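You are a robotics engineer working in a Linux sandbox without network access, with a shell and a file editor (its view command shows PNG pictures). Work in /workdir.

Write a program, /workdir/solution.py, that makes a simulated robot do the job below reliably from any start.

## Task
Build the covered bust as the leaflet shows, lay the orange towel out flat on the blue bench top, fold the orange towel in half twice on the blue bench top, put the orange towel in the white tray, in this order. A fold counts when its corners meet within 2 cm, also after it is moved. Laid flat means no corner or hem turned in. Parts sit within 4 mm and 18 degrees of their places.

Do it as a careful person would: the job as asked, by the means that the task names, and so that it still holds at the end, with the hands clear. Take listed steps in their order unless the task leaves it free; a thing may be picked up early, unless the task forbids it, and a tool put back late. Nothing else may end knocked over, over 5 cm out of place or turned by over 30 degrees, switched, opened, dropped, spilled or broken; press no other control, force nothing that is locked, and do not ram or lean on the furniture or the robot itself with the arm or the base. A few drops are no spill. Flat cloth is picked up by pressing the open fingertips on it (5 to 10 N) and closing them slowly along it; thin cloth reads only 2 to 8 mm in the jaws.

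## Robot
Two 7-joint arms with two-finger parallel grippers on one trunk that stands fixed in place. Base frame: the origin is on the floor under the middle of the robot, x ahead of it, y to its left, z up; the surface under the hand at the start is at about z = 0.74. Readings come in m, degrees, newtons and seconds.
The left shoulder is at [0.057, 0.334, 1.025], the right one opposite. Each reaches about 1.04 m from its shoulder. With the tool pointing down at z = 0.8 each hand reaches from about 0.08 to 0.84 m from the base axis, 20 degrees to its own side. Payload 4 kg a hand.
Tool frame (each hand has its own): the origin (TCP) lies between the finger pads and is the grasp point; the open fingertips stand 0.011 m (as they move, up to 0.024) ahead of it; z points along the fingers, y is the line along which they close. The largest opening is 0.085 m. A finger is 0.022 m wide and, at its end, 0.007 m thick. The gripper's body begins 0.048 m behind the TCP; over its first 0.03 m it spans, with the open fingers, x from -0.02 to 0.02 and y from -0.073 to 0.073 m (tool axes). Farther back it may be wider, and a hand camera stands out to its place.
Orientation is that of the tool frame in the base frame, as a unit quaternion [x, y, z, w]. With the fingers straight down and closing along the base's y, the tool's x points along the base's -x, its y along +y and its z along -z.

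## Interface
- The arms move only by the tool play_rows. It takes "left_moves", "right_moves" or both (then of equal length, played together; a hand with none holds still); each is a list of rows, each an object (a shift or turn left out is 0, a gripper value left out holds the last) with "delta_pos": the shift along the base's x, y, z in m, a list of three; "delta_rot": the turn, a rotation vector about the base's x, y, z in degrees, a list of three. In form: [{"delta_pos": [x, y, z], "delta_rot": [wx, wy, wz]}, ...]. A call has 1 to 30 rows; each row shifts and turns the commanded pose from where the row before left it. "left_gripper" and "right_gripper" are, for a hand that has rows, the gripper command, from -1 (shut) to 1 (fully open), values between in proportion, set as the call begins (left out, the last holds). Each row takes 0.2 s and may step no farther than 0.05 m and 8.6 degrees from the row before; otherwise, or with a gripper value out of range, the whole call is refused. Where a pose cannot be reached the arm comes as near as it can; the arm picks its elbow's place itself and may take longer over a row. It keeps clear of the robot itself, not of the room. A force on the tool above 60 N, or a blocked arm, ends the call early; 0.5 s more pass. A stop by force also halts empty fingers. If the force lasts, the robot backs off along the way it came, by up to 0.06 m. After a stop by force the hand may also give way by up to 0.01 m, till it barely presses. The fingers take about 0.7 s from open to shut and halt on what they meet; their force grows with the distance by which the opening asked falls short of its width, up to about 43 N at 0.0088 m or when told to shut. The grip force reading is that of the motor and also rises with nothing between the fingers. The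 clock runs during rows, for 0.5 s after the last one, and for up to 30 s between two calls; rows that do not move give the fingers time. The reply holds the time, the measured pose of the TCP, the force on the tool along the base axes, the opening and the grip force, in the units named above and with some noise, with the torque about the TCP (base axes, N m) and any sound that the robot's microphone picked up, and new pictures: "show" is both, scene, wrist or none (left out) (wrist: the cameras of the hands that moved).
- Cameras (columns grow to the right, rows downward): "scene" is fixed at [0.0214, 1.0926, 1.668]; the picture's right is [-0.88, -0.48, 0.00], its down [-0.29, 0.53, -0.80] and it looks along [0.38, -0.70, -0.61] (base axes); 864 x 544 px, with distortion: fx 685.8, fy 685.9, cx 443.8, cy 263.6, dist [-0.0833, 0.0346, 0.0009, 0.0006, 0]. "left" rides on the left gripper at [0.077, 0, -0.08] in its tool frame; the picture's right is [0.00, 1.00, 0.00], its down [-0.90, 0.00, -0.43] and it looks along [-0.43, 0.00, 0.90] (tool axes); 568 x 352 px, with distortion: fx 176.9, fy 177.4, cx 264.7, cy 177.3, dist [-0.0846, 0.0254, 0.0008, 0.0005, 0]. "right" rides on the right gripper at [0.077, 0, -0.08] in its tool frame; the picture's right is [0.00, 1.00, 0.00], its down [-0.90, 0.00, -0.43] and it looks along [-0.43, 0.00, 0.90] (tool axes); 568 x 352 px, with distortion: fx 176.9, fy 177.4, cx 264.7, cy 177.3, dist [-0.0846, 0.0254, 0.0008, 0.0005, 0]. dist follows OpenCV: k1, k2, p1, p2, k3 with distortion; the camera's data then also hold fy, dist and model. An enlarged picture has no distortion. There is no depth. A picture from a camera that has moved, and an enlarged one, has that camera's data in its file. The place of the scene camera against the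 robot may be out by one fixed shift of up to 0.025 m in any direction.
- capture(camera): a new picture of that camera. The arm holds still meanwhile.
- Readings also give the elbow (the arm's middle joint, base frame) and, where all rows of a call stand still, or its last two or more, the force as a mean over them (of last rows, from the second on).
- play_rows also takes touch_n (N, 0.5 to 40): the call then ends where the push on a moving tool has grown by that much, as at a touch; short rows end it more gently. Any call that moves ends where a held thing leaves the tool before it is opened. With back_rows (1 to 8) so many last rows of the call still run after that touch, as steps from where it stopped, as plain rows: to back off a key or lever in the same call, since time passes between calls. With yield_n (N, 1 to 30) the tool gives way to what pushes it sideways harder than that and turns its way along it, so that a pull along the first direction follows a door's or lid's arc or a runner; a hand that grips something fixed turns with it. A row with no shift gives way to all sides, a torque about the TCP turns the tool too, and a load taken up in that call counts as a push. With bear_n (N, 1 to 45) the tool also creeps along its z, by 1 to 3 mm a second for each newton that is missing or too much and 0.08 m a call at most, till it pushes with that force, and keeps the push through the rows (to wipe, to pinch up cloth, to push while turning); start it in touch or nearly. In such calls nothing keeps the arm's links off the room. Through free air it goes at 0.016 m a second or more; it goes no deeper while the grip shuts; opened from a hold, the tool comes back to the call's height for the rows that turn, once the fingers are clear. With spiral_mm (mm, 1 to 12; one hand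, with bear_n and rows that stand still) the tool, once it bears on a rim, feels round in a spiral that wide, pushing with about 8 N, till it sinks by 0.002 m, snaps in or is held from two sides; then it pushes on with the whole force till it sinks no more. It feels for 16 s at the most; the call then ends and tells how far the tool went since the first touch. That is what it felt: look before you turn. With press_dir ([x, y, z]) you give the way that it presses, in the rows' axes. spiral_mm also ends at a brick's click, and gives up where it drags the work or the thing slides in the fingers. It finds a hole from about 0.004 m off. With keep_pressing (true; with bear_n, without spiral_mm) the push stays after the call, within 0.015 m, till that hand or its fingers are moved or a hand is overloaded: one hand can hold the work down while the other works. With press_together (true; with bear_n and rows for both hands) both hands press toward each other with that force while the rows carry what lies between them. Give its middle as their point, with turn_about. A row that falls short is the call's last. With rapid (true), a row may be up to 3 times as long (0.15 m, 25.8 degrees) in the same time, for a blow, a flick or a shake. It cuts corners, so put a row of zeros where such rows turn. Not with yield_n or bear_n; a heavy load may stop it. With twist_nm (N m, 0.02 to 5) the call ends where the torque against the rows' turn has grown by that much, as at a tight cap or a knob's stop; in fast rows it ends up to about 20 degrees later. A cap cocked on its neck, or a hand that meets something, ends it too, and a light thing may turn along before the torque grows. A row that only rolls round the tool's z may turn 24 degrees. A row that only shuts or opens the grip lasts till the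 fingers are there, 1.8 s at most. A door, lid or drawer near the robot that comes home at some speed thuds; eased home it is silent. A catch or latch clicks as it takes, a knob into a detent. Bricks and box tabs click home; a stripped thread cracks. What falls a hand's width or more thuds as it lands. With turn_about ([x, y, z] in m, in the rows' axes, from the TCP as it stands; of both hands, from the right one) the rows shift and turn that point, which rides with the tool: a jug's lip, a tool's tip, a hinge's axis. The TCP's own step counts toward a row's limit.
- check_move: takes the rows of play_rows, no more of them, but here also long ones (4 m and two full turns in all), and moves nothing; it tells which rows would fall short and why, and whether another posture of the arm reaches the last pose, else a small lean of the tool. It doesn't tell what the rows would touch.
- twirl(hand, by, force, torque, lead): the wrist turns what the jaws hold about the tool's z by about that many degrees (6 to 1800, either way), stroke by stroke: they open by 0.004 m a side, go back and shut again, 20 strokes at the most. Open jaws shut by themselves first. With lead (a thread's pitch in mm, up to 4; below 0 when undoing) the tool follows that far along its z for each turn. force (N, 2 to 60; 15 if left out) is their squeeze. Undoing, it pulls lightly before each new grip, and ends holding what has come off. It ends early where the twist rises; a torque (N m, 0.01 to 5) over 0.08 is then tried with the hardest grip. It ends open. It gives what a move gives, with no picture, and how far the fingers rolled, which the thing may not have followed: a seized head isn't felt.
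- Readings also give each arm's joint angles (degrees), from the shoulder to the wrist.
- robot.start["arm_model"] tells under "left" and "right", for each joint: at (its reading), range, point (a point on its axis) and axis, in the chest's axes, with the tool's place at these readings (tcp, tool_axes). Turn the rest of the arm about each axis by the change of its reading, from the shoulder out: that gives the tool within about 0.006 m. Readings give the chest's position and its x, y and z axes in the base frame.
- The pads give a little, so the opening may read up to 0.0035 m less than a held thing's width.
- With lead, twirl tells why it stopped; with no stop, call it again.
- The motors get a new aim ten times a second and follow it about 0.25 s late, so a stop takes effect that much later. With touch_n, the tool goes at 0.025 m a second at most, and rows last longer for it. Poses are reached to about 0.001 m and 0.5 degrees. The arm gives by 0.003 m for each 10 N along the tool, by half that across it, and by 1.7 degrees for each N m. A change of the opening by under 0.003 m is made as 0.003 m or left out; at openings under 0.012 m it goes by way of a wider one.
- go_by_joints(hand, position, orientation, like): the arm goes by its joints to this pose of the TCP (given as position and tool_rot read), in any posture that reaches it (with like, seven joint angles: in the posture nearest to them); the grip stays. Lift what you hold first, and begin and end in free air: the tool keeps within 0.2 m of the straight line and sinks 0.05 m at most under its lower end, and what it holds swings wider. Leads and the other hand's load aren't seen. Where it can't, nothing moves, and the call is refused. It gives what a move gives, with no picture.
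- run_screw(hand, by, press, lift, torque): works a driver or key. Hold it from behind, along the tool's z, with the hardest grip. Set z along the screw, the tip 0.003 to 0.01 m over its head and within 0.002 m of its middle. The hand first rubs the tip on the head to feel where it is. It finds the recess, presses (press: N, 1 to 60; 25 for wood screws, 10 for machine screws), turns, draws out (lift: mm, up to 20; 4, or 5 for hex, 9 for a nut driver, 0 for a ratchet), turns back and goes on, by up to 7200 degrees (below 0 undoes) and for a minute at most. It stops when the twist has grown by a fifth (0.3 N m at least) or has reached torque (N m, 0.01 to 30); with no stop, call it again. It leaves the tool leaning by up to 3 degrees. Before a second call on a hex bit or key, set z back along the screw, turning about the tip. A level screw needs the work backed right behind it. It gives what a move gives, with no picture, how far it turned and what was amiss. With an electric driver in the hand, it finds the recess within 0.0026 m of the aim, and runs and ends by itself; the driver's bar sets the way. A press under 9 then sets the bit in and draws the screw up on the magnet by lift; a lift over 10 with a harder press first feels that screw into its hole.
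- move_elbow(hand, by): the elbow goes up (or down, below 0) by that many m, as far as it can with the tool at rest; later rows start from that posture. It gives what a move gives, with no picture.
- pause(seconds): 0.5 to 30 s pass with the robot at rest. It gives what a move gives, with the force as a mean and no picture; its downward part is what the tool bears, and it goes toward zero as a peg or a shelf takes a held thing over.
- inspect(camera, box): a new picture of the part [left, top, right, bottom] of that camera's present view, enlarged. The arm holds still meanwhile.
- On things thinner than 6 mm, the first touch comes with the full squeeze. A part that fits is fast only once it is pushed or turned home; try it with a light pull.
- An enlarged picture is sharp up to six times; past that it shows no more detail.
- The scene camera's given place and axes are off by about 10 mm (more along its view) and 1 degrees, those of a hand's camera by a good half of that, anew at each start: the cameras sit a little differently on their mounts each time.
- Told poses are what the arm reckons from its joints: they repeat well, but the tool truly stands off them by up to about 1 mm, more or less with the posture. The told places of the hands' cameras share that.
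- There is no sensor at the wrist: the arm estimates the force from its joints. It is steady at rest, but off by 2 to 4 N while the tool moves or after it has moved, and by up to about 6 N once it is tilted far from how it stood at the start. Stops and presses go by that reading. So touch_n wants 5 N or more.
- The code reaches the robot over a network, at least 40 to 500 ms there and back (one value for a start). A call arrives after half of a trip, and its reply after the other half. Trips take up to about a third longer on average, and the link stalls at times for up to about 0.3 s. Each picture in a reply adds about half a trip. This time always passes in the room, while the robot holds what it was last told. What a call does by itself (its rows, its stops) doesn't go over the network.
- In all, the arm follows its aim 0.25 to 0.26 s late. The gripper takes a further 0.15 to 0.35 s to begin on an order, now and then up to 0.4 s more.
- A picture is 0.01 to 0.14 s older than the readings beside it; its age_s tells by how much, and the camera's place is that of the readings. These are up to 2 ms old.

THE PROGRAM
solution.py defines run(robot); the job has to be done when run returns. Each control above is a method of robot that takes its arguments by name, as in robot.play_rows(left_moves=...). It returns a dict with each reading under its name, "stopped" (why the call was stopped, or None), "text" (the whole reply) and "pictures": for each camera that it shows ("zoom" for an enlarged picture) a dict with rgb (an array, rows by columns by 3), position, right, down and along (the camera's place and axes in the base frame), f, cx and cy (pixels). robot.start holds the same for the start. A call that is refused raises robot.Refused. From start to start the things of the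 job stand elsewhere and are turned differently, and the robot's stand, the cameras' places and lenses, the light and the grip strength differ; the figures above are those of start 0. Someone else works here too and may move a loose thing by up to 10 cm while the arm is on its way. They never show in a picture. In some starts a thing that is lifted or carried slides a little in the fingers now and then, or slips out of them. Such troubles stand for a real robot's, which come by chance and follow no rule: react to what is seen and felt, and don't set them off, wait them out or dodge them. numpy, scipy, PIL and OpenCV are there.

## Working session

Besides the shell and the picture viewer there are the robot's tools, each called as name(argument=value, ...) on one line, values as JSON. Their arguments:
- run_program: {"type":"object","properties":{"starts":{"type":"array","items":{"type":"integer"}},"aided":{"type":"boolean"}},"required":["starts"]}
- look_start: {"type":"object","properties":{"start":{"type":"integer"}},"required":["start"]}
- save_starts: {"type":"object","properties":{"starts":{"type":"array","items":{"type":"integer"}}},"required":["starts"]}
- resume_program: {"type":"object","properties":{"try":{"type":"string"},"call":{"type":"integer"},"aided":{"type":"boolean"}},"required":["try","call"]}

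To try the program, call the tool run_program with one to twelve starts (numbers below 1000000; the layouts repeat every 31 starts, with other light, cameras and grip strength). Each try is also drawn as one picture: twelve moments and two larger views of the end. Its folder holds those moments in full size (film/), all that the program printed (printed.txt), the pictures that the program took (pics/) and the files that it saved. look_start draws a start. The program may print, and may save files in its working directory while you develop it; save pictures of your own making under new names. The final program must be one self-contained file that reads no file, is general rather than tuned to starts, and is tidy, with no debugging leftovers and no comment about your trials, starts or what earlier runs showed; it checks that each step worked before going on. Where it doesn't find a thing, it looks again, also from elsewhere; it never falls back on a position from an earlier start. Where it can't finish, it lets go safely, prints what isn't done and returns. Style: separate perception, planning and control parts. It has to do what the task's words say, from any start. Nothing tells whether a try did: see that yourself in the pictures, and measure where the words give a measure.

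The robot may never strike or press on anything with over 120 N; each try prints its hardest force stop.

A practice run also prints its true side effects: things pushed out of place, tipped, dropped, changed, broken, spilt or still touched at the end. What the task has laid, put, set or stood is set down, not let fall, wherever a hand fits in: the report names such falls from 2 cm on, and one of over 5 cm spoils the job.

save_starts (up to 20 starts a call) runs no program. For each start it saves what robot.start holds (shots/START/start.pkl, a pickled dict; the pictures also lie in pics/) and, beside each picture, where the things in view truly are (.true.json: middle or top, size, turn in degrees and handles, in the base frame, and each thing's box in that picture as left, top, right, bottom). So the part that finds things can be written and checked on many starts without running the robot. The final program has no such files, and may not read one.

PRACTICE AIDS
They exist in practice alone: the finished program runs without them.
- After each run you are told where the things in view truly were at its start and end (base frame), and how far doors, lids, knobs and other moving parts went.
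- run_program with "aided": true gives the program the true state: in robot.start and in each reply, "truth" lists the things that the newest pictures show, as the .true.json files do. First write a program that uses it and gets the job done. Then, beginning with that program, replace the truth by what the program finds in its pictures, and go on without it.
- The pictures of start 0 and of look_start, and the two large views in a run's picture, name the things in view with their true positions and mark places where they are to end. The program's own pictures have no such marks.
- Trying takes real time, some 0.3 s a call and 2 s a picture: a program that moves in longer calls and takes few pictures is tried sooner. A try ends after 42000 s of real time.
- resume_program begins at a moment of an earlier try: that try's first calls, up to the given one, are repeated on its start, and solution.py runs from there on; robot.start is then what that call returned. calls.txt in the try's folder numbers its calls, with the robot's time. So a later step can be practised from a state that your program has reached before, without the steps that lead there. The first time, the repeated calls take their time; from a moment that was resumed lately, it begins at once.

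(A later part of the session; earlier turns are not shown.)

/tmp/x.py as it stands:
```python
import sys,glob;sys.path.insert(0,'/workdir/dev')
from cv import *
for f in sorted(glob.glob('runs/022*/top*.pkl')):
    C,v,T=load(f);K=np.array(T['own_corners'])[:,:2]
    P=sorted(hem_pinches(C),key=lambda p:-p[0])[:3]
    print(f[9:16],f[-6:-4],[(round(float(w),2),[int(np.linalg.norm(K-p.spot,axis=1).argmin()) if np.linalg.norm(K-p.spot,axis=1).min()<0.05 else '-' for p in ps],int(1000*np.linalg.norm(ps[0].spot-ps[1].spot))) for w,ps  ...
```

```bash
cd /workdir; cat src/40_plan.py src/60_bust.py
```

```text
# ======================================================================================
# Planning: reach, clearance, viewpoints and routes
# ======================================================================================
# A waypoint is (position, attitude). Obstacles are upright columns, rows of [x, y, radius, top].

SHOULDER = {"left": np.array([0.058, 0.334, 1.025]), "right": np.array([0.058, -0.334, 1.025])}
UPPER_ARM, FOREARM, WRIST_TO_TOOL = 0.421, 0.314, 0.3095
FINGERTIP = 0.022
MAST = np.array([-0.08, 0.0])  # it stands on the trunk, between the arms


def unwound(hand, position, attitude):
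    """The same attitude, with its yaw taken from the one turn that the wrist can roll through."""
    middle = heading(position - SHOULDER[hand]) + SIDE[hand] * 170
    return np.r_[middle + wrap(attitude[0] - middle), attitude[1:]]


def shoulder_to_wrist(hand, position, attitude):
    return position - tool_rotation(attitude).apply(UP) * WRIST_TO_TOOL - SHOULDER[hand]


def reachable(hand, position, attitude):
    """Whether the waypoint suits the arm's length and the wrist's bend and roll, with the elbow up."""
    along, wrist = tool_rotation(attitude).apply(UP), shoulder_to_wrist(hand, position, attitude)
    span, outward = np.linalg.norm(wrist), unit(wrist)
    if not 0.27 < span < 0.728:
        return False
    ahead = (span ** 2 + FOREARM ** 2 - UPPER_ARM ** 2) / (2 * span * FOREARM)
    forearm = ahead * outward - np.sqrt(1 - ahead ** 2) * unit(UP - outward[2] * outward)
    roll = SIDE[hand] * (attitude[0] - heading(position - SHOULDER[hand]))
    return forearm @ along > -0.36 and 15 < roll < 310


def leaned_to_reach(hand, position, attitude):
    """The waypoint, with the fingers leaned away from the shoulder as far as the arm's length asks."""
    outward = np.r_[0, unit((position - SHOULDER[hand])[:2])]
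    leans = [attitude + lean * outward for lean in range(0, 60, 3)]
    return position, next((lean for lean in leans if reachable(hand, position, lean)), attitude)


def hand_balls(opening):
    """The hand, as balls [x, y, z, radius] in the tool frame."""
    half = opening / 2
    side = np.array([[0, half + 0.002, 0.008, 0.012], [0, half + 0.005, -0.015, 0.012],
                     [0, half + 0.018, -0.035, 0.018], *([x, 0.052 + 0.1 * opening, -0.061, 0.018] for x in (-0.009, 0.009)),
                     [0.082, 0.008, -0.09, 0.026], [0.055, 0.02, -0.165, 0.03]])
    trunk = [[0, 0, -0.085, 0.04], [0, 0, -0.13, 0.045], [0, 0, -0.18, 0.048], [0, 0, -0.24, 0.05], [0, 0, -0.31, 0.055]]
    return np.vstack([side, side * [1, -1, 1, 1], trunk])


def columns_of(thing, pose, level=0.0):
    """Columns that enclose a thing."""
    balls = thing.solid.balls
    centres = placed(balls[:, :3], pose, level)
    if thing is HEAD:
        return np.c_[centres[:, :2], balls[:, 3], centres[:, 2] + balls[:, 3]]
    if thing is NECK:
        return np.c_[placed([[-0.002, 0, 0], [0.014, 0, 0]], pose)[:, :2], [0.02, 0.019], BENCH_Z + level + np.array([0.048, 0.064])]
    body = [*pose[:2], np.linalg.norm(balls[:, :2], axis=1).max() + 0.002, centres[:, 2].max()]
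    return np.array([body, [*pose[:2], 0.014 if thing is COVER else 0.004, body[3] + 0.022]])


def clearance(waypoint, balls, columns):
    """The least gap between the obstacles and these balls of the tool frame."""
    centres = waypoint[0] + tool_rotation(waypoint[1]).apply(balls[:, :3])
    beside = np.linalg.norm(centres[:, None, :2] - columns[:, :2], axis=2) - columns[:, 2]
    above = centres[:, None, 2] - columns[:, 3]
    return (np.hypot(np.maximum(beside, 0), np.maximum(above, 0)) - balls[:, 3:]).min(initial=1.0)


def route(hand, start, goal, balls, columns):
    """Waypoints up, across and down to the goal, at the least height that clears the obstacles."""
    shares = np.linspace(0, 1, 2 + int(np.linalg.norm((goal[0] - start[0])[:2]) / 0.02 + abs(goal[1] - start[1])[0] / 15))
    needed = min(0.015, *(clearance(end, balls, columns) - 0.002 for end in (start, goal)))
    for height in np.arange(max(start[0][2], goal[0][2]), 1.15, 0.015):
        path = [leaned_to_reach(hand, np.r_[(start[0] + share * (goal[0] - start[0]))[:2], height],
                                start[1] + share * (goal[1] - start[1])) for share in shares]
        if min(clearance(waypoint, balls, columns) for waypoint in path) >= needed:
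            break
    return [path[0], path[len(path) // 2], path[-1], goal]


def between(start, end, count=8):
    return list(zip(np.linspace(start[0], end[0], count), np.linspace(start[1], end[1], count)))


def viewpoint(target, attitude, distance, lean=0.0):
    """The waypoint from which the hand's camera sees the target at that distance, so far off the tool's axis."""
    sight = np.array([-np.sin(np.radians(lean)), 0, np.cos(np.radians(lean))])
    attitude = np.r_[attitude, 0.0, 0.0][:3]
    return target - tool_rotation(attitude).apply(CAMERA_PLACE + sight * distance), attitude


def best_viewpoint(hand, target, offset, near_yaw, columns):
    """A waypoint that puts the camera about at that offset from the target, with a clear sight of it."""
    options = []
    for yaw in SIDE[hand] * np.arange(30, 300, 15):
        for lean, back in product(range(0, 50, 10), (0, 0.04, 0.08, 0.14, 0.2)):
            outward = unit((target - SHOULDER[hand])[:2])
            attitude = np.r_[yaw, lean * outward]
            camera = target + offset - np.r_[back * outward, 0]
            x, y, z = tool_rotation(attitude).inv().apply(target - camera)
            askew = max(abs(np.degrees(np.arctan2(-x, z)) - 10) - 12, 0) + max(abs(np.degrees(np.arctan2(y, z))) - 15, 0)
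            options.append((abs(yaw - near_yaw) / 10 + lean / 5 + 2 * askew + 400 * back,
                            camera - tool_rotation(attitude).apply(CAMERA_PLACE), attitude))
    for _, position, attitude in sorted(options, key=lambda option: option[0]):
        if reachable(hand, position, attitude) and clearance((position, attitude), hand_balls(0.085), columns) > 0.015:
            return position, attitude
    return None


# ======================================================================================
# Planning: grasps of the bust's parts and the cover
# ======================================================================================

STAND_PEG = -0.0218
# point: of the tool, in the thing's frame; seat: where the thing's origin ends, along the stand's nose and up;
# peg: the height of the peg or step that it goes over
Hold = namedtuple("Hold", "point width opening turns seat peg")
HOLDS = {
    PLINTH: Hold([0, 0, 0.026], 0.046, 0.066, range(0, 360, 90), (STAND_PEG, 0.020), 0.014),
    NECK: Hold([0.0062, 0, 0.034], 0.0372, 0.058, (0, 180), (STAND_PEG, 0.042), 0.020),
    HEAD: Hold([0.005, 0, 0.030], 0.040, 0.060, (0, 180), (STAND_PEG + 0.0137, 0.090), 0.016),
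    COVER: Hold([0, 0, 0.174], 0.027, 0.060, range(0, 360, 15), (0, 0.014), 0.006),
}


def seat_pose(thing, stand):
    along, level = HOLDS[thing].seat
    return np.r_[stand[:2] + along * direction(stand[2]), stand[2]], level


def hand_on(hand, thing, grasp, pose, level=0.0):
    """The waypoint of a hand that has that grasp (an attitude in the thing's frame) of a thing at that pose."""
    position = placed(HOLDS[thing].point, pose, level)
    return position, unwound(hand, position, np.r_[grasp[0] + pose[2], turned(grasp[1:], pose[2])])


def choose_grasp(hand, thing, pose, goal, level, rise, columns):
    """The grasp with which the hand is best clear and within reach where it takes the thing and where it sets it.

    Returns the grasp, the goal with the yaw that suits it, and the gap that is left.
    """
    balls, best = hand_balls(HOLDS[thing].opening), (-np.inf, None, None, -1.0)
    goal_yaws = {360: [0], 90: [0, 90, 180, 270], 0: range(0, 360, 30)}[thing.period]
    for turn, pitch, roll in product(HOLDS[thing].turns, (0, 12, -12, 24, -24), (0, 6, -6) if thing.period else (0,)):
        grasp = np.r_[turn, turned([pitch, roll], turn)]
        taking = hand_on(hand, thing, grasp, pose)
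        if not reachable(hand, taking[0] + 0.03 * UP, taking[1]):
            continue
        gap_taking = clearance(taking, balls, columns)
        for extra in goal_yaws:
            setting = hand_on(hand, thing, grasp, goal + [0, 0, extra], level)
            if reachable(hand, setting[0] + rise * UP, setting[1]):
                gap = min(gap_taking, clearance(setting, balls, columns))
                score = 1000 * min(gap, 0.02) - abs(pitch) / 6 - abs(roll) - abs(setting[1][0] - taking[1][0]) / 100
                if score > best[0]:
                    best = score, grasp, goal + [0, 0, extra], gap
    return best[1:]


def probe_offsets():
    """Offsets (along and across the fingers' width) at which to feel for a peg, the likeliest first."""
    offsets = 0.0022 * np.array([(i + j / 2, 0.866 * j) for i in range(-5, 6) for j in range(-3, 4)])
    odds = np.linalg.norm(offsets / [0.007, 0.005], axis=1)
    return offsets[np.argsort(odds)][:np.sum(odds < 1)]


def free_spots(plan, columns):
    """Spots in front of the left arm with room round them, the roomiest first."""
    spots = np.array(list(product(np.arange(0.4, 0.68, 0.03), np.arange(0.0, 0.62, 0.03))))
    gaps = (np.linalg.norm(spots[:, None] - columns[:, :2], axis=2) - columns[:, 2]).min(axis=1, initial=1.0)
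    return spots[np.argsort(-np.minimum(gaps, plan.room(spots) + 0.03))]


def grasps_of_fallen(points):
    """Firm grasps (waypoint, width, flaw) with level jaws of a thing with these points on its surface."""
    middle, grasps = points.mean(axis=0), []
    pads = np.array(list(product(np.arange(-0.04, 0.041, 0.005), np.arange(-0.05, 0.03, 0.005))))
    for yaw, pitch in product(range(0, 180, 10), range(-60, 61, 12)):
        attitude = np.r_[yaw, pitch * direction(yaw)]
        tool = tool_rotation(attitude)
        local = tool.inv().apply(points - middle)
        beside, ahead = (local[:, ::2] - pads[:, None]).transpose(2, 0, 1)
        outside = np.maximum(np.abs(beside) - 0.011, ahead - FINGERTIP)
        for pad, edge, depth in zip(pads, outside, ahead):
            firm, loose = local[edge < -0.002], local[edge < 0.003]
            if len(firm) < 12 or depth.min() < -0.04:
                continue
            touches = [np.average(firm, axis=0, weights=np.exp(side * firm[:, 1] / 0.0007)) for side in (1, -1)]
            width = np.ptp(firm[:, 1])
            slope, skew = np.ptp(loose[:, 1]) - width, np.linalg.norm((touches[0] - touches[1])[::2])
            if 0.006 < width < 0.064 and slope < 0.004 and skew < 0.002 + 0.2 * width:
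                centre = np.mean(touches, axis=0)
                position = middle + tool.apply([pad[0], centre[1], pad[1]])
                flaw = 2 * slope + skew + 0.15 * np.linalg.norm(centre)
                grasps += [((position, attitude + [turn, 0, 0]), width, flaw) for turn in (0, 180)]
    return sorted(grasps, key=lambda grasp: grasp[2])


def over_bench(waypoint, opening):
    """Whether fingertips, knuckles and camera stay above the bench."""
    tips = [[x, side * (opening / 2 + 0.007), FINGERTIP + 0.002, 0.001] for x in (-0.011, 0.011) for side in (1, -1)]
    balls = np.vstack([tips, hand_balls(opening) + [0, 0, 0, 0.002]])
    balls = balls[(balls[:, 2] > FINGERTIP) | (balls[:, 2] < -0.02)]
    return (waypoint[0][2] + tool_rotation(waypoint[1]).apply(balls[:, :3])[:, 2] - balls[:, 3]).min() > BENCH_Z


def righting_moves(hand, thing, rotation, shift, spot, columns):
    """Moves (taking, setting, width) that stand a fallen part up on the spot, or else lay it there the handy way round."""
    def handy(waypoint, opening):
        return (over_bench(waypoint, opening) and reachable(hand, waypoint[0] + 0.06 * UP, waypoint[1])
                and np.linalg.norm(waypoint[1][1:]) < 65 and clearance(waypoint, hand_balls(opening), columns) > 0.004)

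    surface = thing.solid.surface()
    grasps = [((position, unwound(hand, position, attitude)), width)
              for (position, attitude), width, _ in grasps_of_fallen(rotation.apply(surface) + shift)]
    grasps = [(taking, width) for taking, width in grasps if handy(taking, width + 0.018)]
    turn = heading(SHOULDER[hand][:2] - spot) - heading(rotation.apply(UP))
    upright = [(Rotation.from_euler("z", yaw, degrees=True), BENCH_Z) for yaw in range(0, 360, 30)]
    lying = [(Rotation.from_euler("z", turn, degrees=True) * rotation, BENCH_Z - rotation.apply(surface)[:, 2].min())]
    for goals in (upright, lying):
        for taking, width in grasps:
            settings = []
            for goal, height in goals:
                change = goal * rotation.inv()
                position = change.apply(taking[0] - shift) + np.r_[spot, height]
                attitude = unwound(hand, position, tool_attitude(change * tool_rotation(taking[1]), 0))
                if np.linalg.norm(attitude[1:]) > 65:
                    break
                if handy((position, attitude), width + 0.018):
                    settings.append((position, attitude))
            if settings:
                yield taking, min(settings, key=lambda end: np.linalg.norm((end[1] - taking[1]) * [0.3, 1, 1])), width


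# ======================================================================================
# Job: the bust
# ======================================================================================


class Bust:
    """Builds the bust on its stand with the left hand and covers it."""

    hand = "left"
    order = (*PARTS, COVER)

    def __init__(self, place):
        self.place, self.arms, self.poses = place, place.arms, place.poses
        self.nose_seen = False

    def build(self):
        built = self.place.built
        for _ in range(24):
            goal = self.check_stand()
            if len(built) == len(self.order):
                return
            self.add(self.order[len(built)], goal)
        raise Trouble(f"the {self.order[min(len(built), 3)].name} could not be put in its place")

    def sight(self, thing):
        """Look at the thing from above, and more widely if it is not at its last place. Returns the view, or None."""
        near = {STAND: 0.1, COVER: 0.14}.get(thing, 0.06)
        for radius in (near, near + 0.12, near) if self.poses[thing] is not None else ():
            view = self.place.view_of(self.hand, self.poses[thing], radius, 0.36 if thing is COVER else 0.3)
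            others = [pose for other, pose in self.poses.items()
                      if other in PARTS and other not in (thing, *self.place.built) and pose is not None]
            pose = find([view], thing, taken=others)
            debug('sight', thing, pose)
            if pose is not None:
                moved = np.linalg.norm(pose[:2] - self.poses[thing][:2])
                self.poses[thing] = pose if thing is not STAND else np.r_[pose[:2], self.poses[thing][2]]
                if moved < 0.03:
                    return view
            elif radius > near:
                break
        return None

    def locate(self, thing):
        """Find the thing wherever it is, and stand it up if it has fallen over. Returns a view of it."""
        view = self.sight(thing)
        for _ in range(5):
            if view is None:
                self.place.survey(SURVEY[1:4])
                view = self.sight(thing)
            if view is None and thing in PARTS:
                self.poses[thing] = None
                self.stand_up(thing)
                view = self.sight(thing)
        if view is None:
            raise Trouble(f"the {thing.name} was not found upright")
        return view

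    def covered(self):
        """Whether the cover shows on the stand."""
        view = self.place.view_of(self.hand, self.poses[STAND], 0.14, 0.4)
        debug('cover check', COVER, find([view], COVER, 0.014), 0.014)
        return not gone(view, COVER, *seat_pose(COVER, self.poses[STAND]))

    def check_stand(self):
        """Look at the stand and at what was last put on it. Returns the pose that the next thing is to have."""
        built = self.place.built
        if COVER in built:
            if self.covered():
                return None
            built.remove(COVER)
        view = self.locate(STAND)
        nose = nose_heading(view, self.poses[STAND])
        if nose is not None and not (self.nose_seen and abs(wrap(nose - self.poses[STAND][2])) < 3):
            self.poses[STAND][2], self.nose_seen = nose, True
        debug(f'nose {nose}')
        if not self.nose_seen:
            raise Trouble("the lettering of the stand was not found")
        while built and not self.shows_seated(view, built[-1]):
            view = self.place.view_of(self.hand, self.poses[STAND], 0.07, 0.25, (-0.04, 0))
            if not self.shows_seated(view, built[-1]):
                self.poses[built.pop()] = None
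        thing = self.order[len(built)]
        goal, level = seat_pose(thing, self.poses[STAND])
        peg = None if thing is COVER else find_peg(view, goal, level + HOLDS[thing].peg)
        debug(f'peg {None if peg is None else 1000 * (peg - goal[:2])}')
        return goal if peg is None else np.r_[peg, goal[2]]

    def shows_seated(self, view, part):
        pose, level = seat_pose(part, self.poses[STAND])
        inside = silhouette(view, part, pose, level, 0.003)
        share = (mask_of(view, part)[::3, ::3] & inside).sum() / max(inside.sum(), 1)
        debug(f'seated {part.name} {share:.2f}')
        return share > 0.7

    def add(self, thing, goal):
        """One try at taking the thing and setting it in its place."""
        arms, hand, place, hold = self.arms, self.hand, self.place, HOLDS[thing]
        rise, level = 0.16 if thing is COVER else hold.peg + 0.03, hold.seat[1]
        self.locate(thing)
        grasp, goal, gap = choose_grasp(hand, thing, self.poses[thing], goal, level, rise, place.obstacles(thing, *place.built))
        debug(f'grasp {grasp} gap {gap:.3f}')
        if gap < 0.004:
            self.make_room(thing)
            return
        position, attitude = hand_on(hand, thing, grasp, goal, level) if self.pick(thing, grasp) else (None, None)
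        if position is None:
            return
        if (self.carry(thing, (position + rise * UP, attitude))
                and not gone(arms.look(hand, at_height(self.poses[STAND], 0.02), 0.09), STAND, self.poses[STAND])
                and self.insert(thing, position)):
            self.let_go(thing)
            debug('released', thing, goal, level)
            place.built.append(thing)
        elif self.holds(thing):
            if np.linalg.norm((arms.position(hand) - position)[:2]) < 0.02:
                arms.go(hand, np.r_[arms.position(hand)[:2], position[2] + rise], step=0.01)
            self.put_down(thing, grasp, self.poses[thing])
        else:
            debug('LOST')
            arms.go(hand, at_height(arms.position(hand), max(0.24, arms.position(hand)[2] - BENCH_Z)), opening=FULL_OPENING)

    def holds(self, thing):
        return abs(self.arms.width(self.hand) - HOLDS[thing].width) < 0.006

    def pick(self, thing, grasp):
        """Close the hand on the upright thing. False if it is not where it was seen."""
        arms, hand, hold = self.arms, self.hand, HOLDS[thing]
        position, attitude = hand_on(hand, thing, grasp, self.poses[thing])
        above = (0.04 if thing is COVER else thing.height + 0.045 - hold.point[2]) * UP
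        if not self.place.travel(hand, (position + above, attitude), opening=hold.opening):
            arms.go_home()
            return False
        if gone(arms.look(hand, position, 0.06), thing, self.poses[thing]):
            debug('gone')
            return False
        if arms.follow({hand: [(position + 0.6 * above, attitude), (position, attitude)]}, step=0.01, touch_n=10):
            arms.grip([hand], hold.width + 0.003, rest=2)
            arms.grip([hand], 0, rest=3)
            debug('gripped')
            if self.holds(thing):
                return True
        self.let_go(thing)
        return False

    def carry(self, thing, goal):
        arms, hand, balls = self.arms, self.hand, thing.solid.balls
        turn = Rotation.from_euler("z", self.poses[thing][2], degrees=True)
        load = np.c_[(arms.rotation(hand).inv() * turn).apply(balls[:, :3] - HOLDS[thing].point), balls[:, 3] + 0.002]
        arrived = self.place.travel(hand, goal, thing, load, step=0.025, turn=6)
        debug(f'carried {arrived}')
        return arrived and self.holds(thing)

    def insert(self, thing, seat):
        """Feel for the seat with the held thing, straight down so as not to tip it, and press it home.

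        The thing may have slid in the fingers, so a stop well below another one also counts as the seat.
        """
        arms, hand, depth = self.arms, self.hand, HOLDS[thing].peg
        if not arms.go(hand, seat + (depth + 0.025) * UP, step=0.005, touch_n=8):
            arms.shift(hand, 0.02 * UP)
            return False
        stops, offsets = [], list(turned(probe_offsets(), arms.yaw[hand]))
        while offsets and self.holds(thing):
            spot = seat[:2] + offsets.pop(0)
            highest = max([height for height, _ in stops], default=depth)
            arms.go(hand, np.r_[spot, arms.position(hand)[2]], rest=1)
            arms.go(hand, np.r_[spot, seat[2] - 0.001], step=0.002, touch_n=7)
            debug(f'probe {(spot - seat[:2]) * 1000} {1000 * (arms.position(hand) - seat)}')
            for force, sunk in ((15, 0.001), (22, 0.003)) if thing in PARTS else ():
                if arms.position(hand)[2] < seat[2] + highest - sunk:
                    arms.grip([hand], 0, rest=6, bear_n=force, press_dir=DOWN)
                    debug(f'pressed {1000 * (arms.position(hand) - seat)}')
            height = arms.position(hand)[2] - seat[2]
            if height < max(0.5 * depth, highest - 0.7 * depth):
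                return height > -0.012 and self.holds(thing)
            stops.append((height, spot - seat[:2]))
            lowest, offset = min(stops, key=lambda stop: stop[0])
            if lowest < height - 0.7 * depth and len(stops) < 30:
                offsets.insert(0, offset)
            arms.go(hand, np.r_[spot, seat[2] + height + depth + 0.003], step=0.01)
        return False

    def let_go(self, thing):
        self.arms.grip([self.hand], HOLDS[thing].opening, rest=4)
        self.arms.shift(self.hand, 0.06 * UP, step=0.02)

    def put_down(self, thing, grasp, pose):
        """Stand the held thing on the bench."""
        position, attitude = hand_on(self.hand, thing, grasp, pose)
        self.carry(thing, (position + 0.04 * UP, attitude))
        self.arms.go(self.hand, position - 0.004 * UP, attitude, step=0.003, touch_n=7)
        self.let_go(thing)
        self.poses[thing] = pose

    def make_room(self, thing):
        """Move away the loose thing that stands nearest to this one, or else this one itself."""
        place = self.place
        loose = [other for other in self.order if other not in place.built and self.poses[other] is not None]
        loose.sort(key=lambda other: (other is thing, np.linalg.norm(self.poses[other][:2] - self.poses[thing][:2])))
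        for other in loose:
            self.locate(other)
            pose, columns = self.poses[other], place.obstacles(other)
            spot = free_spots(place.plan, place.obstacles())[0]
            grasp, goal, gap = choose_grasp(self.hand, other, pose, np.r_[spot, pose[2]], 0.0, 0.03, columns)
            if gap > 0.002 and self.pick(other, grasp):
                self.put_down(other, grasp, goal)
                return

    def stand_up(self, part):
        """One try at finding a fallen part and standing it up."""
        arms, hand, place = self.arms, self.hand, self.place
        for spot in sorted(place.plan.patches(part.material), key=lambda spot: np.linalg.norm(spot - [0.5, 0.25]))[:4]:
            if not reachable(hand, *leaned_to_reach(hand, at_height(spot, 0.1), np.array([120.0, 0, 0]))):
                continue
            views = [place.view_of(hand, spot, 0.07, 0.24, 0.13 * direction(angle)) for angle in (90, 180, 270)]
            fallen = find_fallen(views + [place.view_of(hand, spot, 0.07)], part, spot)
            debug(f'fallen {spot * 1000} {None if fallen is None else (fallen[0].apply(UP) * 100, fallen[1] * 1000)}', part, np.r_[spot, 0])
            if fallen is None:
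                continue
            columns = place.obstacles(part)
            free = free_spots(place.plan, columns)[0]
            moves = righting_moves(hand, part, *fallen, free, columns)
            for taking, setting, width in islice(moves, 25):
                back = [end[0] - 0.06 * tool_rotation(end[1]).apply(UP) for end in (taking, setting)]
                high = [(at_height(end[0], 0.14), end[1]) for end in (taking, setting)]
                if arms.can_follow({hand: [high[0], taking, *high, setting]}):
                    break
            else:
                continue
            debug(f'righting {taking} {setting} {width}')
            if not (place.travel(hand, (back[0], taking[1]), opening=width + 0.018) or arms.go(hand, back[0], taking[1])):
                return
            arms.go(hand, *taking, step=0.008, touch_n=10)
            arms.grip([hand], width + 0.003, rest=2)
            arms.grip([hand], 0, rest=3)
            debug('righting grip')
            if arms.width(hand) > width / 2:
                arms.shift(hand, 0.06 * UP, step=0.02)
                load = np.array([[0, 0, 0.01, 0.06]])
                if place.travel(hand, (setting[0] + 0.025 * UP, setting[1]), part, load, step=0.025, turn=6):
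                    arms.go(hand, setting[0] - 0.004 * UP, step=0.004, touch_n=6)
            debug(f'righting set {1000 * (arms.position(hand) - setting[0])}')
            arms.grip([hand], min(width + 0.03, FULL_OPENING), rest=4)
            arms.shift(hand, -0.07 * arms.rotation(hand).apply(UP), step=0.015)
            self.poses[part] = np.r_[free, 0]
            return
```

```bash
cd /workdir; cat dev/dbg.py dev/d1.py dev/d2.py dev/x.py dev/d3.py mk.sh tools/final.py
```

```text
import pickle,time
TRUTH={};G={};LOG=open('log.txt','w',buffering=1)
def log(*a): print(*a,file=LOG)
np.set_printoptions(precision=1,suppress=True,linewidth=200)
class Spy:
    """dev wrapper: keeps truth, prints stops"""
    def __init__(s,r):
        s._r=r;s.Refused=r.Refused;s.start=dict(r.start);s.note(r.start);s.n=0;s.last=r.start
        if 'left_position' not in s.start or not {'left','right','scene'}<=set(s.start.get('pictures') or {}):
            pics={h:s.note(r.capture(camera=h))['pictures'][h] for h in('left','right','scene')}
            s.start=dict(r.pause(seconds=0.5));s.start['pictures']=pics;s.n=4
        G['spy']=s
    def note(s,r):
        for t in r.get('truth') or []: TRUTH[t['name']+('_top' if 'top' in t else '')]=t
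        if 'left_position' in r: s.last=r
        for n in ('clear dust cover','white tray','bust stand','leaflet'):
            if n in TRUTH and 'watch' in G:
                p=np.array(TRUTH[n]['centre']);q=G['watch'].setdefault(n,p)
                if np.linalg.norm(p-q)>0.0016: log(f'  MOVED #{s.n} {n} {1000*(p-q)}',*[(1000*np.array(s.last[h+'_position']),np.round(G['arms'].attitude(h))) for h in SIDE]);G['watch'][n]=p
        if 'short' in (r.get('text') or '') and 'left_position' in r: log('  SHORT',[x for x in r['text'].split('\n') if 'short' in x][0][:200])
        if r.get('stopped'): log('  STOP',r['time_s'],r['stopped'].split('; the comm')[0])
        return r
    def __getattr__(s,n):
        f=getattr(s._r,n)
        def call(**k):
            s.n+=1
            if n=='play_rows' and 'cols' in G:
                for h in SIDE:
                    p,R=np.array(s.last[h+'_position']),Rotation.from_quat(s.last[h+'_tool_rot']);B=hand_balls(max(s.last[h+'_width'],(k.get(h+'_gripper',-1)+1)*0.0425));best=(1,)
                    for row in k.get(h+'_moves',[]):
                        p=p+row['delta_pos'];R=Rotation.from_rotvec(row.get('delta_rot',[0,0,0]),degrees=True)*R;w=(p,tool_attitude(R,0));c=clearance(w,B,G['cols'])
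                        if c<best[0]: best=(c,w)
                    if best[0]<0.003:
                        import traceback;log(f'  NEAR #{s.n} {h} {1000*best[0]:.0f} at {1000*best[1][0]} {best[1][1]}',[x.name for x in traceback.extract_stack()[-5:-1]])
            return s.note(f(**k))
        return call
def st(A,h):
    r=A.reading;return f"t={r['time_s']} p={r[h+'_position']} F={r[h+'_force']} w={r[h+'_width']} ff={r[h+'_finger_force']}"
def tw():
    t=TRUTH['orange towel'];c=np.array(t['own_corners']);d=np.linalg.norm(c[:,None]-c,axis=2)*1000;return f"{np.round(1000*(c-[0,0,.74])).astype(int).tolist()} open {t['lies_open']} top {1000*(t['top_z']-.74):.0f}"+(f" SPREAD {d.max():.0f}" if d.max()<80 else f" PAIRS {np.sort(d,1)[:,1].max():.0f}" if np.sort(d,1)[:,1].max()<50 else '')
NAMES={'stand':'bust stand','cover':'clear dust cover','plinth':'walnut plinth','neck':'grey bust neck','head':'grey bust head'}
def debug(msg,thing=None,pose=None,level=0.0):
    r=G['spy'].last;o=f"#{G['spy'].n} t{r['time_s']:.0f} {msg}"
    if thing is not None:
        o+=' '+thing.name
        t=TRUTH.get(NAMES[thing.name])
        if pose is None: o+=' None'
        elif t:
            y=t['yaw']+180;q=np.array(t['centre'][:2])+direction(y)*{'head':-0.0192,'neck':-0.0062}.get(thing.name,0)
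            o+=f" true-est {(q-pose[:2])*1000} z {(t['foot_top_z'][0]-0.74-level)*1000:.0f} yaw {wrap(y-pose[2],thing.period or 360) if thing is not COVER else 0:.1f} tilt {t['tilt']}"
        else: o+=f" {pose*[1000,1000,1]}"
    log(o+f" | w {r['left_width']*1000:.1f} F {r['left_force']} j7 {r['left_joint angles'][6]:.0f}")
_v=[0]
def debug_view(view,cloth):
    _v[0]+=1;pickle.dump((view.picture,view.bench_tone,TRUTH['orange towel'],G['arms'].mount[min(SIDE,key=lambda h:np.linalg.norm(G['arms'].position(h)-view.origin))]),open(f'top{_v[0]:02d}.pkl','wb'))
    q,m=cloth.quadrilateral
    log(f"#{G['spy'].n} t{G['spy'].last['time_s']:.0f} VIEW{_v[0]} {tw()} area {cloth.area/.10275:.2f} whole {cloth.whole} misfit {m*1000:.0f} sides {np.linalg.norm(q-np.roll(q,1,0),axis=1)*1000}")
def setup(robot,bust=True):
    """survey and bust, or the state that an earlier try saved"""
    import os
    S=Spy(robot);A=G['arms']=Arms(S);P=Workplace(A)
    if robot.start['time_s']>1:
        import glob
        for f in sorted(glob.glob('/workdir/runs/*/state.pkl'))[::-1]:
            d=pickle.load(open(f,'rb'))
            if np.linalg.norm(d['poses'][0][:2]-TRUTH['blue bench top_top']['top'][:2]-[-0.055,0.29])<0.004: break
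        log('state',f)
        A.mount,A.bench_tone=d['mount'],d['tone'];P.plan=BenchPlan.__new__(BenchPlan);P.plan.__dict__=d['plan'];P.plan.grid=Grid((0.15, -0.95), (1.25, 0.95), 0.005)
        P.poses=dict(zip(P.poses,d['poses']));P.built=list(Bust.order);G['watch']={};G['cols']=P.obstacles();return S,A,P
    P.survey()
    try: Bust(P).build()
    except Trouble as e: log('BUST FAILED',e);A.set_down()
    pickle.dump(dict(mount=A.mount,tone=A.bench_tone,plan={k:v for k,v in P.plan.__dict__.items() if k not in('views','grid')},poses=list(P.poses.values())),open('state.pkl','wb'))
    G['watch']={};G['cols']=P.obstacles();log(f'#{S.n} BUST DONE');return S,A,P
_s=[0]
def debug_shot(tag,*hands,r=0.06):
    A=G['arms']
    for h in hands:
        v=A.look(h,A.position(h)+A.rotation(h).apply([0,0,0.035]),r);_s[0]+=1
        cv2.imwrite(f's{_v[0]:02d}_{_s[0]:02d}_{tag}_{h}.png',cv2.resize(np.ascontiguousarray(v.rgb[:,:,::-1]),None,fx=.7,fy=.7,interpolation=cv2.INTER_AREA))
def debug_lift(paths):
    G['arms'].follow({h:p[:1] for h,p in paths.items()},step=0.02,turn=6);debug_shot('F1lift',*SIDE)

STEPS=22
def run(robot):
    S,A,P=setup(robot);A.go_home();T=Towel(P)
    try: T.fold_and_stow();log('DONE')
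    except Trouble as e: log(e)
    A.go_home();log('covered',Bust(P).covered());A.go_home()

STEPS=7
def run(robot):
    S,A,P=setup(robot);T=Towel(P)
    try: T.fold_and_stow();log('DONE')
    except Trouble as e: log(e)

_n=[0]
def save(im,tag):
    im=np.ascontiguousarray(im);cv2.putText(im,tag,(5,20),0,0.55,(255,255,0),1)
    _n[0]+=1;cv2.imwrite(f'x{_n[0]:02d}.png',im[...,::-1])
def tc():
    t=TRUTH['orange towel'];return f"{np.round(1000*(np.array(t['own_corners'])-[0,0,.74])).astype(int).tolist()} open {t['lies_open']} top {1000*(t['top_z']-.74):.0f}"
def scene(A,tag='',p=None,r=45,h='left'):
    S=A.robot;p=A.position(h)+A.rotation(h).apply([0,0,0.02]) if p is None else p;L=S.start['pictures']['scene'];x=p-L['position']
    u=np.array([x@L['right'],x@L['down']])/(x@L['along'])*L['f']+[L['cx'],L['cy']]
    im=S.inspect(camera='scene',box=[int(max(u[0]-r,0)),int(max(u[1]-r,0)),int(min(u[0]+r,864)),int(min(u[1]+r,544))])['pictures']['zoom']['rgb']
    save(cv2.resize(np.ascontiguousarray(im[:,160:704]),(330,330),interpolation=cv2.INTER_AREA),tag);log(f'#{S.n} {tag} {tc()} w {A.width("left")*1000:.1f} {A.width("right")*1000:.1f}')
def wrist(A,h,tag,r=0.04):
    v=A.look(h,A.position(h)+A.rotation(h).apply([0,0,0.02]),r);save(cv2.resize(v.rgb[:,108:460],(330,330)),tag);log(f'#{A.robot.n} {tag} {tc()} w {A.width("left")*1000:.1f} {A.width("right")*1000:.1f}')
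def lr(spots):
    s=sorted(spots,key=lambda p:-p[1]);return dict(zip(SIDE,s))
def drag(A,spots,shifts,force=5,rows=8):
    w={h:hand_over(h,spots[h],0,SIDE[h]*90) for h in spots}
    A.follow({h:[leaned_to_reach(h,*raised(w[h],0.1)),raised(w[h],0.03)] for h in w},opening=0.012)
    A.follow({h:[raised(w[h],0.006)] for h in w},step=0.012)
    A.grip(spots,0.012,rest=4,bear_n=force,press_dir=[0,0,-1])
    A.reading=A.robot.play_rows(**{h+'_moves':[{'delta_pos':[*(np.array(shifts[h])/rows).tolist(),0]}]*rows for h in spots},bear_n=force,press_dir=[0,0,-1])
    log('dragged',[(1000*(A.position(h)-w[h][0]),A.force(h)) for h in w])
    A.follow({h:[raised(A.waypoint(h),0.05)] for h in w},step=0.02)
def corners(T):
    c=T.see();q,_=c.quadrilateral();o=q[np.argsort(q[:,0])];return c,lr(o[:2]),lr(o[2:])
def variant():
    f='/workdir/dev/variant.txt';v=int(open(f).read());open(f,'w').write(str(v+1));log('VARIANT',v);return v
def gather(A,ws,opening,force=7,steps=4):
    A.follow({h:[leaned_to_reach(h,*raised(w,0.12)),raised(w,0.04)] for h,w in ws.items()},opening=opening)
    A.follow({h:[raised(w,0.008)] for h,w in ws.items()},step=0.014)
    A.grip(ws,opening,rest=5,bear_n=force,press_dir=[0,0,-1])
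    for s in range(1,steps+1): A.grip(ws,opening*(1-s/steps),rest=2,bear_n=force,press_dir=[0,0,-1])
def release(A,hs,out,opening=0.024):
    o=np.r_[out,0]
    A.follow({h:[(A.position(h)+o*opening/2,None)] for h in hs},step=0.008,opening=opening,rest=2)
    A.follow({h:[(A.position(h)+o*0.03+z*UP,None) for z in(0,0.05)] for h in hs},step=0.008)
def fold1(A,T):
    c,N,F=corners(T)
    M={h:(N[h]+F[h])/2 for h in SIDE};u=unit(M['left']-M['right']);span=np.linalg.norm(M['left']-M['right'])-0.034
    ws={h:hand_over(h,M[h]-SIDE[h]*0.017*u,0,heading(u)-90+SIDE[h]*90) for h in SIDE}
    gather(A,ws,0.05)
    A.follow({h:[raised(ws[h],0.16)] for h in SIDE},step=0.02)
    f,m=T.site
    def play(*c,**k): return A.follow({h:[hand_over(h,np.array([f+a,m+SIDE[h]*span/2]),z,SIDE[h]*90) for a,z in c] for h in SIDE},**k)
    play((-0.045,0.16),(-0.045,0.05),step=0.02,rest=2);scene(A,'edge',r=100)
    play((0.02,0.025),(0.13,0.02),(0.16,0.008),step=0.015)
    release(A,SIDE,[1,0])
    T.near=np.array([f+0.12,m]);T.see();log(f'#{A.robot.n} FOLD1',tc())
def fold2(A,T,force=8,op=0.05):
    c,N,F=corners(T);f,m=T.site
    mid=(sum(N.values())+sum(F.values()))/4;u=unit(N['left']+F['left']-N['right']-F['right']);v=turned(u,-90)
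    span=0.11;sg={'left':-1,'right':1};ws={}
    for h,s in sg.items():
        spot=mid+s*v*span/2
        ws[h]=fingertips_at(spot,unwound(h,at_height(spot,0),np.r_[heading(v)+180,v*(32 if s<0 else 0)]))
    swing=-90-heading(v)
    def turnp(sh,z,x): return {h:fingertips_at(x+turned(sg[h]*v*span/2,sh*swing),np.r_[ws[h][1][0]+sh*swing,(1-sh)*turned(ws[h][1][1:],sh*swing)+sh*np.array([0,-SIDE[h]*(24 if sg[h]<0 else 6)])],z) for h in SIDE}
    P_=[turnp(0,0.22,mid),turnp(.5,0.22,mid),turnp(1,0.22,mid)]
    gather(A,ws,op,force);wrist(A,'left','pinched2',0.06);wrist(A,'right','pinched2',0.06)
    log(A.follow({h:[p[h] for p in P_] for h in SIDE},step=0.02,turn=6))
    def play(*c,**k): return A.follow({h:[turnp(1,z,np.array([f+a,m]))[h] for a,z in c] for h in SIDE},**k)
    scene(A,'up2',r=90,p=A.position('right')-0.1*UP)
    log(play((-0.045,0.22),(-0.045,0.06),step=0.02,rest=2));scene(A,'edge2',r=90,p=A.position('right')-0.1*UP)
    log(play((0.02,0.03),(0.19,0.025),(0.22,0.012),step=0.015));wrist(A,'right','end2',0.09)
    release(A,SIDE,[1,0],0.03);T.near=np.array([f+0.13,m]);T.see();log(f'#{A.robot.n} FOLD2',tc())
def tipoff(o): return np.interp(o,[0,0.02,0.04,0.06,0.085],[0.0238,0.0232,0.0215,0.018,0.011])
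def stow(A,T,v):
    c,N,F=corners(T);f,m=T.site;h='right';tray=T.place.plan.tray
    e,near=(F['left']+F['right'])/2,(N['left']+N['right'])/2;inw=unit(near-e)
    o,leans,force=[(0.072,(4,4,5,7,10,12,12),7),(0.05,(6,7,9,13,16,16),7),(0.08,(3,3,3,3,3,3,3),10)][v];d=o-0.006
    yaw=heading(inw)%360-270;n=len(leans)-1
    def pose(k,z=0.004):
        op=o*(1-k/n);att=np.r_[yaw,leans[k]*inw];R=tool_rotation(att);y=R.apply([0,1,0]);y*=np.sign(y[:2]@inw)
        return at_height(e+d*inw,z)-y*op/2-R.apply(UP)*tipoff(op),att
    A.follow({h:[raised(pose(0),0.12),raised(pose(0),0.04)]},opening=o);A.follow({h:[raised(pose(0),0.006)]},step=0.014)
    pr=dict(bear_n=force,press_dir=[0,0,-1]);A.grip([h],o,rest=5,**pr);log('z',1000*(A.position(h)-pose(0)[0]),A.reading['right_torque'])
    for k in range(1,n+1):
        dp=pose(k)[0]-pose(k-1)[0];dr=(tool_rotation(pose(k)[1])*tool_rotation(pose(k-1)[1]).inv()).as_rotvec(degrees=True)
        A.reading=A.robot.play_rows(right_moves=[{'delta_pos':[dp[0],dp[1],0],'delta_rot':dr.tolist()},{'delta_pos':[0,0,0]}],right_gripper=gripper_command(o*(1-k/n)),**pr)
        if k in(n//2,n): wrist(A,h,f'k{k}',0.09);log('z',1000*(A.position(h)-pose(k)[0]),A.reading['right_torque'])
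    A.follow({h:[hand_over(h,e+a*inw,z,yaw) for a,z in((d+0.005,0.05),(d+0.03,0.11),(0.15,0.2))]},step=0.02);scene(A,'up3',r=90,p=A.position(h)-0.1*UP)
    def play(*c,**k): return A.follow({h:[hand_over(h,np.array([a,tray[1]+0.003]),z,-90) for a,z in c]},**k)
    L=0.1875-d;t=tray[0];play((f-0.04,0.2),(f-0.04,L-0.02),step=0.02,turn=6,rest=2);scene(A,'hang',r=90,p=A.position(h)-0.08*UP)
    play((f+0.04,0.08),(t+0.0,0.055),(t+0.095-d,0.015),step=0.012);wrist(A,h,'end3',0.09)
    A.follow({h:[(A.position(h)+[0.03,0,0],None)]},step=0.008,opening=0.06,rest=2);A.follow({h:[raised(A.waypoint(h),0.06)]},step=0.01)
    T.near=tray[:2];T.see();log(f'#{A.robot.n} STOW',tc(),TRUTH['white tray']['centre'])
def stow2(A,T,v,crease=None):
    c,N,F=corners(T);log('STANDING',tc());f,m=T.site;h='right';tray=T.place.plan.tray
    e,near=(F['left']+F['right'])/2,(N['left']+N['right'])/2;inw=unit(near-e);yaw=heading(inw)%360-270
    log('edge',1000*e,1000*crease)
    w=hand_over(h,crease,0,yaw)
    A.follow({h:[raised(w,0.12),raised(w,0.06)]},opening=0.06);wrist(A,h,'above',0.1);A.follow({h:[raised(w,0.006)]},step=0.014)
    for o in(0.04,0.02,0): A.grip([h],o,rest=2)
    wrist(A,h,'regrasp',0.09);t=tray[0]
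    if v==0:
        A.follow({h:[hand_over(h,crease+a*inw,z,yaw) for a,z in((0.005,0.05),(0.04,0.12),(0.12,0.2))]},step=0.02);scene(A,'up3',r=90,p=A.position(h)-0.1*UP)
        def play(*c,**k): return A.follow({h:[hand_over(h,np.array([a,tray[1]+0.003]),z,-90) for a,z in c]},**k)
        play((f-0.04,0.2),(f-0.04,0.12),step=0.02,turn=6,rest=2)
        play((f+0.04,0.07),(t+0.0,0.05),(t+0.075,0.015),step=0.012);out=[1,0]
    else:
        end=np.array([t,tray[1]-0.078]);L=np.linalg.norm(end-crease);way=unit(end-crease);th0=wrap(heading(-inw)-heading(way));P=[]
        for s in np.linspace(0,L,15)[1:]:
            p=crease+way*s;th=2*np.degrees(np.arctan(np.tan(np.radians(th0/2))*np.exp(-s/0.11)))
            z=np.interp(p[1]-tray[1],[-0.078,0,0.06,0.15,0.2],[0.016,0.035,0.05,0.05,0.02])
            P.append(hand_over(h,p,z,heading(way)+th-90))
        A.follow({h:P[:8]},step=0.015);scene(A,'rim',r=90,p=A.position(h)-0.03*UP);A.follow({h:P[8:]},step=0.015);out=[0,-1]
    wrist(A,h,'end3',0.09);o=np.r_[out,0]
    A.follow({h:[(A.position(h)+o*0.008,None)]},step=0.008,opening=0.02,rest=2);A.follow({h:[(A.position(h)+o*0.012+0.03*UP,None),(A.position(h)+o*0.012+0.07*UP,None)]},step=0.01)
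    T.near=tray[:2];T.see();log(f'#{A.robot.n} STOW',tc(),TRUTH['white tray']['centre'])

STEPS=4
def run(robot):
    S,A,P=setup(robot);T=Towel(P);T.creases=np.eye(2);T.near=np.array([T.site.front+0.08,-0.06]);T.spread=lambda c:log('REJECTED')
    f=A.follow
    def fol(paths,**k):
        if len(paths.get('right',()))==8:
            for a,b in((0,3),(3,5),(5,6),(6,8)): ok=f({'right':paths['right'][a:b]},**k);scene(A,f'c{b}',r=75,p=A.position('right')-0.08*UP)
            return ok
        return f(paths,**k)
    A.follow=fol
    try: T.fold_and_stow();log('DONE')
    except Trouble as e: log(e)
    scene(A,'end',r=60,p=at_height(P.plan.tray,0.01))
#!/bin/bash
cd /workdir; cat src/*.py > dev/sol.py; cat src/*.py dev/dbg.py > solution.py; for f in "$@"; do cat dev/$f.py >> solution.py; done; python3 -c "import ast;ast.parse(open('solution.py').read())"
"""src -> solution.py with all debug statements stripped"""
import ast,glob
s=''.join(open(f).read() for f in sorted(glob.glob('/workdir/src/*.py')));L=s.split('\n');drop=set()
isdbg=lambda n:isinstance(n,ast.Expr) and isinstance(n.value,ast.Call) and getattr(n.value.func,'id','').startswith('debug')
for n in ast.walk(ast.parse(s)):
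    if isdbg(n) or isinstance(n,ast.If) and all(map(isdbg,n.body)) and not n.orelse: drop|=set(range(n.lineno-1,n.end_lineno))
s='\n'.join(l for i,l in enumerate(L) if i not in drop).rstrip()+'\n';ast.parse(s);assert 'debug' not in s and 'TRUTH' not in s
open('/workdir/solution.py','w').write(s);print(len(s.split('\n')),'lines')
```

```bash
cd /workdir; cat src/25_bench.py; cat tools/acts.py; cat dev/pk.py
```

```text
# ======================================================================================
# Perception: the plan of the bench
# ======================================================================================

TRAY_HALF = np.array([0.133, 0.108])  # of its floor


class Grid:
    """A raster over the bench; rows run along x and columns along y."""

    def __init__(self, low, high, cell):
        self.low, self.cell = np.array(low, float), cell
        self.shape = tuple(np.round((np.array(high) - self.low) / cell).astype(int))

    def spots(self, mask):
        return self.low + np.argwhere(mask) * self.cell

    def outline(self, contour):
        return self.low + contour.reshape(-1, 2)[:, ::-1] * self.cell

    def sample(self, image, spots):
        cells = np.clip(np.round((np.asarray(spots) - self.low) / self.cell).astype(int), 0, np.array(self.shape) - 1)
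        return image[cells[..., 0], cells[..., 1]]

    def disc(self, width):
        return disc(int(width / self.cell) | 1)

    def draw(self, view, image, height=0.0):
        """What the view's image shows on the level so high over the bench."""
        basis = np.c_[[0, self.cell, 0], [self.cell, 0, 0], at_height(self.low, height) - view.origin]
        matrix = np.array([[view.f, 0, view.middle[0]], [0, view.f, view.middle[1]], [0, 0, 1]]) @ view.axes.T @ basis
        drawn = cv2.warpPerspective(image, matrix, self.shape[::-1], flags=cv2.WARP_INVERSE_MAP | cv2.INTER_NEAREST)
        rows, columns = np.ogrid[:self.shape[0], :self.shape[1]]
        drawn[matrix[2, 0] * columns + matrix[2, 1] * rows + matrix[2, 2] < 0.02] = 0
        return drawn

    def share(self, views, material, height=0.0):
        """For each cell, the share of the views that take it in and show that material there."""
        seen = sum(self.draw(view, np.ones(view.rgb.shape[:2], np.uint8), height) for view in views)
        return sum(self.draw(view, view.shows(material), height) for view in views) / np.maximum(seen, 1)


class BenchPlan:
    """Where the bench top, the tray, the leaflet and the towel are."""

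    def __init__(self, views):
        self.views = views
        self.grid = grid = Grid((0.15, -0.95), (1.25, 0.95), 0.005)
        bare = cv2.morphologyEx((grid.share(views, "clear") > 0.15).astype(np.uint8), cv2.MORPH_OPEN, disc(5))
        if not bare.any():
            raise Trouble("the bench top was not found")
        self.top = cv2.fillPoly(np.zeros_like(bare), [cv2.convexHull(max(contours_of(bare), key=cv2.contourArea))], 1)
        self.towel = self.top & (grid.share(views, "orange", 0.01) > 0.5)
        self.tray, self.in_tray = None, np.zeros_like(bare)
        self.find_tray(views)
        covered = self.top & (1 - bare) & (grid.share(views, "white", 0.015) > 0.3)
        covered = cv2.morphologyEx(covered, cv2.MORPH_CLOSE, grid.disc(0.02))
        self.leaflet = np.zeros_like(bare)
        for contour in contours_of(cv2.morphologyEx(covered & (1 - self.in_tray), cv2.MORPH_OPEN, grid.disc(0.015))):
            if cv2.contourArea(contour) * grid.cell ** 2 > 0.008:
                cv2.fillPoly(self.leaflet, [contour], 1)

    def find_tray(self, views, height=0.015):
        """Take the tray's pose, with x along its long side, from these views. False if they do not show it."""
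        grid = self.grid
        pale = grid.share(views, "white", height) + grid.share(views, "stone", height) > 0.6
        solid = cv2.morphologyEx(self.top & pale & (grid.share(views, "clear") < 0.15), cv2.MORPH_CLOSE, grid.disc(0.01))
        solid = cv2.morphologyEx(cv2.drawContours(solid, contours_of(solid), -1, 1, cv2.FILLED), cv2.MORPH_OPEN, grid.disc(0.08))
        for contour in contours_of(solid):
            middle, sides, angle = cv2.minAreaRect(grid.outline(contour).astype(np.float32))
            if np.abs(np.sort(sides) - [0.23, 0.28]).max() < 0.04 and cv2.contourArea(contour) * grid.cell ** 2 > 0.05:
                self.tray = np.r_[middle, wrap(angle + 90 * (sides[0] < sides[1]), 180)]
                self.in_tray = cv2.dilate(cv2.fillPoly(np.zeros_like(solid), [contour], 1), grid.disc(0.03))
                return True
        return False

    def columns(self):
        """The leaflet and the tray's rim as obstacles. The leaflet leans back from its foot."""
        lanes = np.nonzero(self.leaflet.any(axis=0))[0][::3]
        feet = self.grid.low + np.c_[self.leaflet[:, lanes].argmax(axis=0), lanes] * self.grid.cell
        columns = [[x + back, y, 0.012, BENCH_Z + min(0.06 + 2.5 * back, 0.27)] for x, y in feet for back in np.arange(0, 0.2, 0.025)]
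        if self.tray is not None:
            corners = placed(np.array([[1, 1, 0], [-1, 1, 0], [-1, -1, 0], [1, -1, 0]]) * np.r_[TRAY_HALF + 0.004, 0], self.tray)
            spots = np.linspace(corners, np.roll(corners, 1, axis=0), 20, endpoint=False).reshape(-1, 3)
            columns += [[*spot[:2], 0.005, BENCH_Z + 0.03] for spot in spots]
        return np.reshape(columns, (-1, 4))

    def tray_holds(self, spots):
        return self.tray is not None and bool((np.abs(turned(spots - self.tray[:2], -self.tray[2])) < TRAY_HALF + 0.006).all())

    def room(self, spots):
        """How far the spots are from the bench's edge and from the towel."""
        free = self.top & (1 - self.towel)
        return self.grid.sample(cv2.distanceTransform(free, cv2.DIST_L2, 5), spots) * self.grid.cell

    def patches(self, material):
        """The middles of the small patches of that material on the bench."""
        mask = cv2.erode(self.top, disc(5)) & (self.grid.share(self.views, material, 0.015) > 0.5)
        mask &= 1 - (self.in_tray | cv2.dilate(self.leaflet, disc(3)))
        return [self.grid.outline(contour).mean(axis=0) for contour in contours_of(cv2.morphologyEx(mask, cv2.MORPH_OPEN, disc(3)))
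                if 0.0003 < cv2.contourArea(contour) * self.grid.cell ** 2 < 0.005]

    def rough_front(self):
        spots = self.grid.spots(self.top)
        return spots[np.abs(spots[:, 1]) < 0.1, 0].min()

    def front_edge(self, view):
        """The x of the bench's front edge, from a view down on it. The paint ends a little inside the worn edge."""
        xs = self.rough_front() + np.arange(-0.02, 0.015, 0.0005)
        colours = np.log(view.sample(np.dstack(np.meshgrid(xs, view.origin[1] + np.linspace(-0.2, 0.2, 80)))) + 3)
        blueness = colours[..., 2] - colours[..., 0]
        blueness = np.median(blueness[np.argsort(blueness.min(axis=1))[30:]], axis=0)
        return xs[2 + np.argmax(blueness[4:] - blueness[:-4])] - 0.003


"""acts.py RUN... : what each remedy does to a nearly open towel"""
import sys,re,glob,subprocess,collections
T=collections.defaultdict(list)
for r in sys.argv[1:]:
    ss=[d.split('start')[1] for d in glob.glob(f'/workdir/runs/{r}_start*')]
    for l in subprocess.run(['python3','/workdir/tools/brief.py',r,*ss],capture_output=True,text=True).stdout.split('\n'):
        steps=[]
        for t in l.split()[1:]:
            if m:=re.match(r'\d+:(\d+)(?:/(\w+?))?([SP]\d+)?(cut)?$',t):
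                if not m[4]: steps.append([int(m[1]),int(m[2]) if m[2] and m[2].isdigit() else 99,[]])
            elif steps: steps[-1][2].append(t)
        for k,((a,m,act),(a2,m2,act2)) in enumerate(zip(steps,steps[1:])):
            act=[x for x in act if re.match(r'(d\d|i\d|L|S|Lf|Sf|T)$',x)]
            if not act: continue
            x=act[0];x='i' if x[0]=='i' else x
            cls='<40' if a<40 else '<60' if a<60 else '<84' if a<84 else 'hem' if a<95 and m<12 or a<=88 else 'm<=10' if m<=10 else 'm<=18' if m<=18 else 'big'
            T[cls,x].append(('F1' in act2,a2>=96 and m2<=14,a2>=84,a2<a-6,a2))
for k in sorted(T):
    v=T[k];n=len(v)
    if n>2: print(*k,f'n={n}',*[f'{t} {100*sum(x[i] for x in v)/n:.0f}' for i,t in enumerate(('flat','near','open','worse'))],f'mean {sum(x[4] for x in v)/n:.0f}')
"""pk.py COLS RUN s:n s:n ... : rectified views of packets/strips"""
import sys;sys.path.insert(0,'/workdir/dev')
from cr import *
ims=[]
for a in sys.argv[3:]:
    s,n=a.split(':');v,t,c=load(f'/workdir/runs/{sys.argv[2]}_start{s}/top{int(n):02d}.pkl');big=t['lies_open']>0.33 or os.environ.get('BIG')
    im,px=rect(v,t['centre'],0.005,R=(0.22,0.22) if big else (0.125,0.125),cell=0.00133 if big else 0.000755)
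    for p in c: cv2.circle(im,px(p),2-bool(big),(0,255,0),-1)
    cv2.putText(im,a,(3,14),0,0.5,(255,255,0),1);ims.append(im[:330,:330])
mont(ims,int(sys.argv[1]),scale=min(1,5/int(sys.argv[1])))
```

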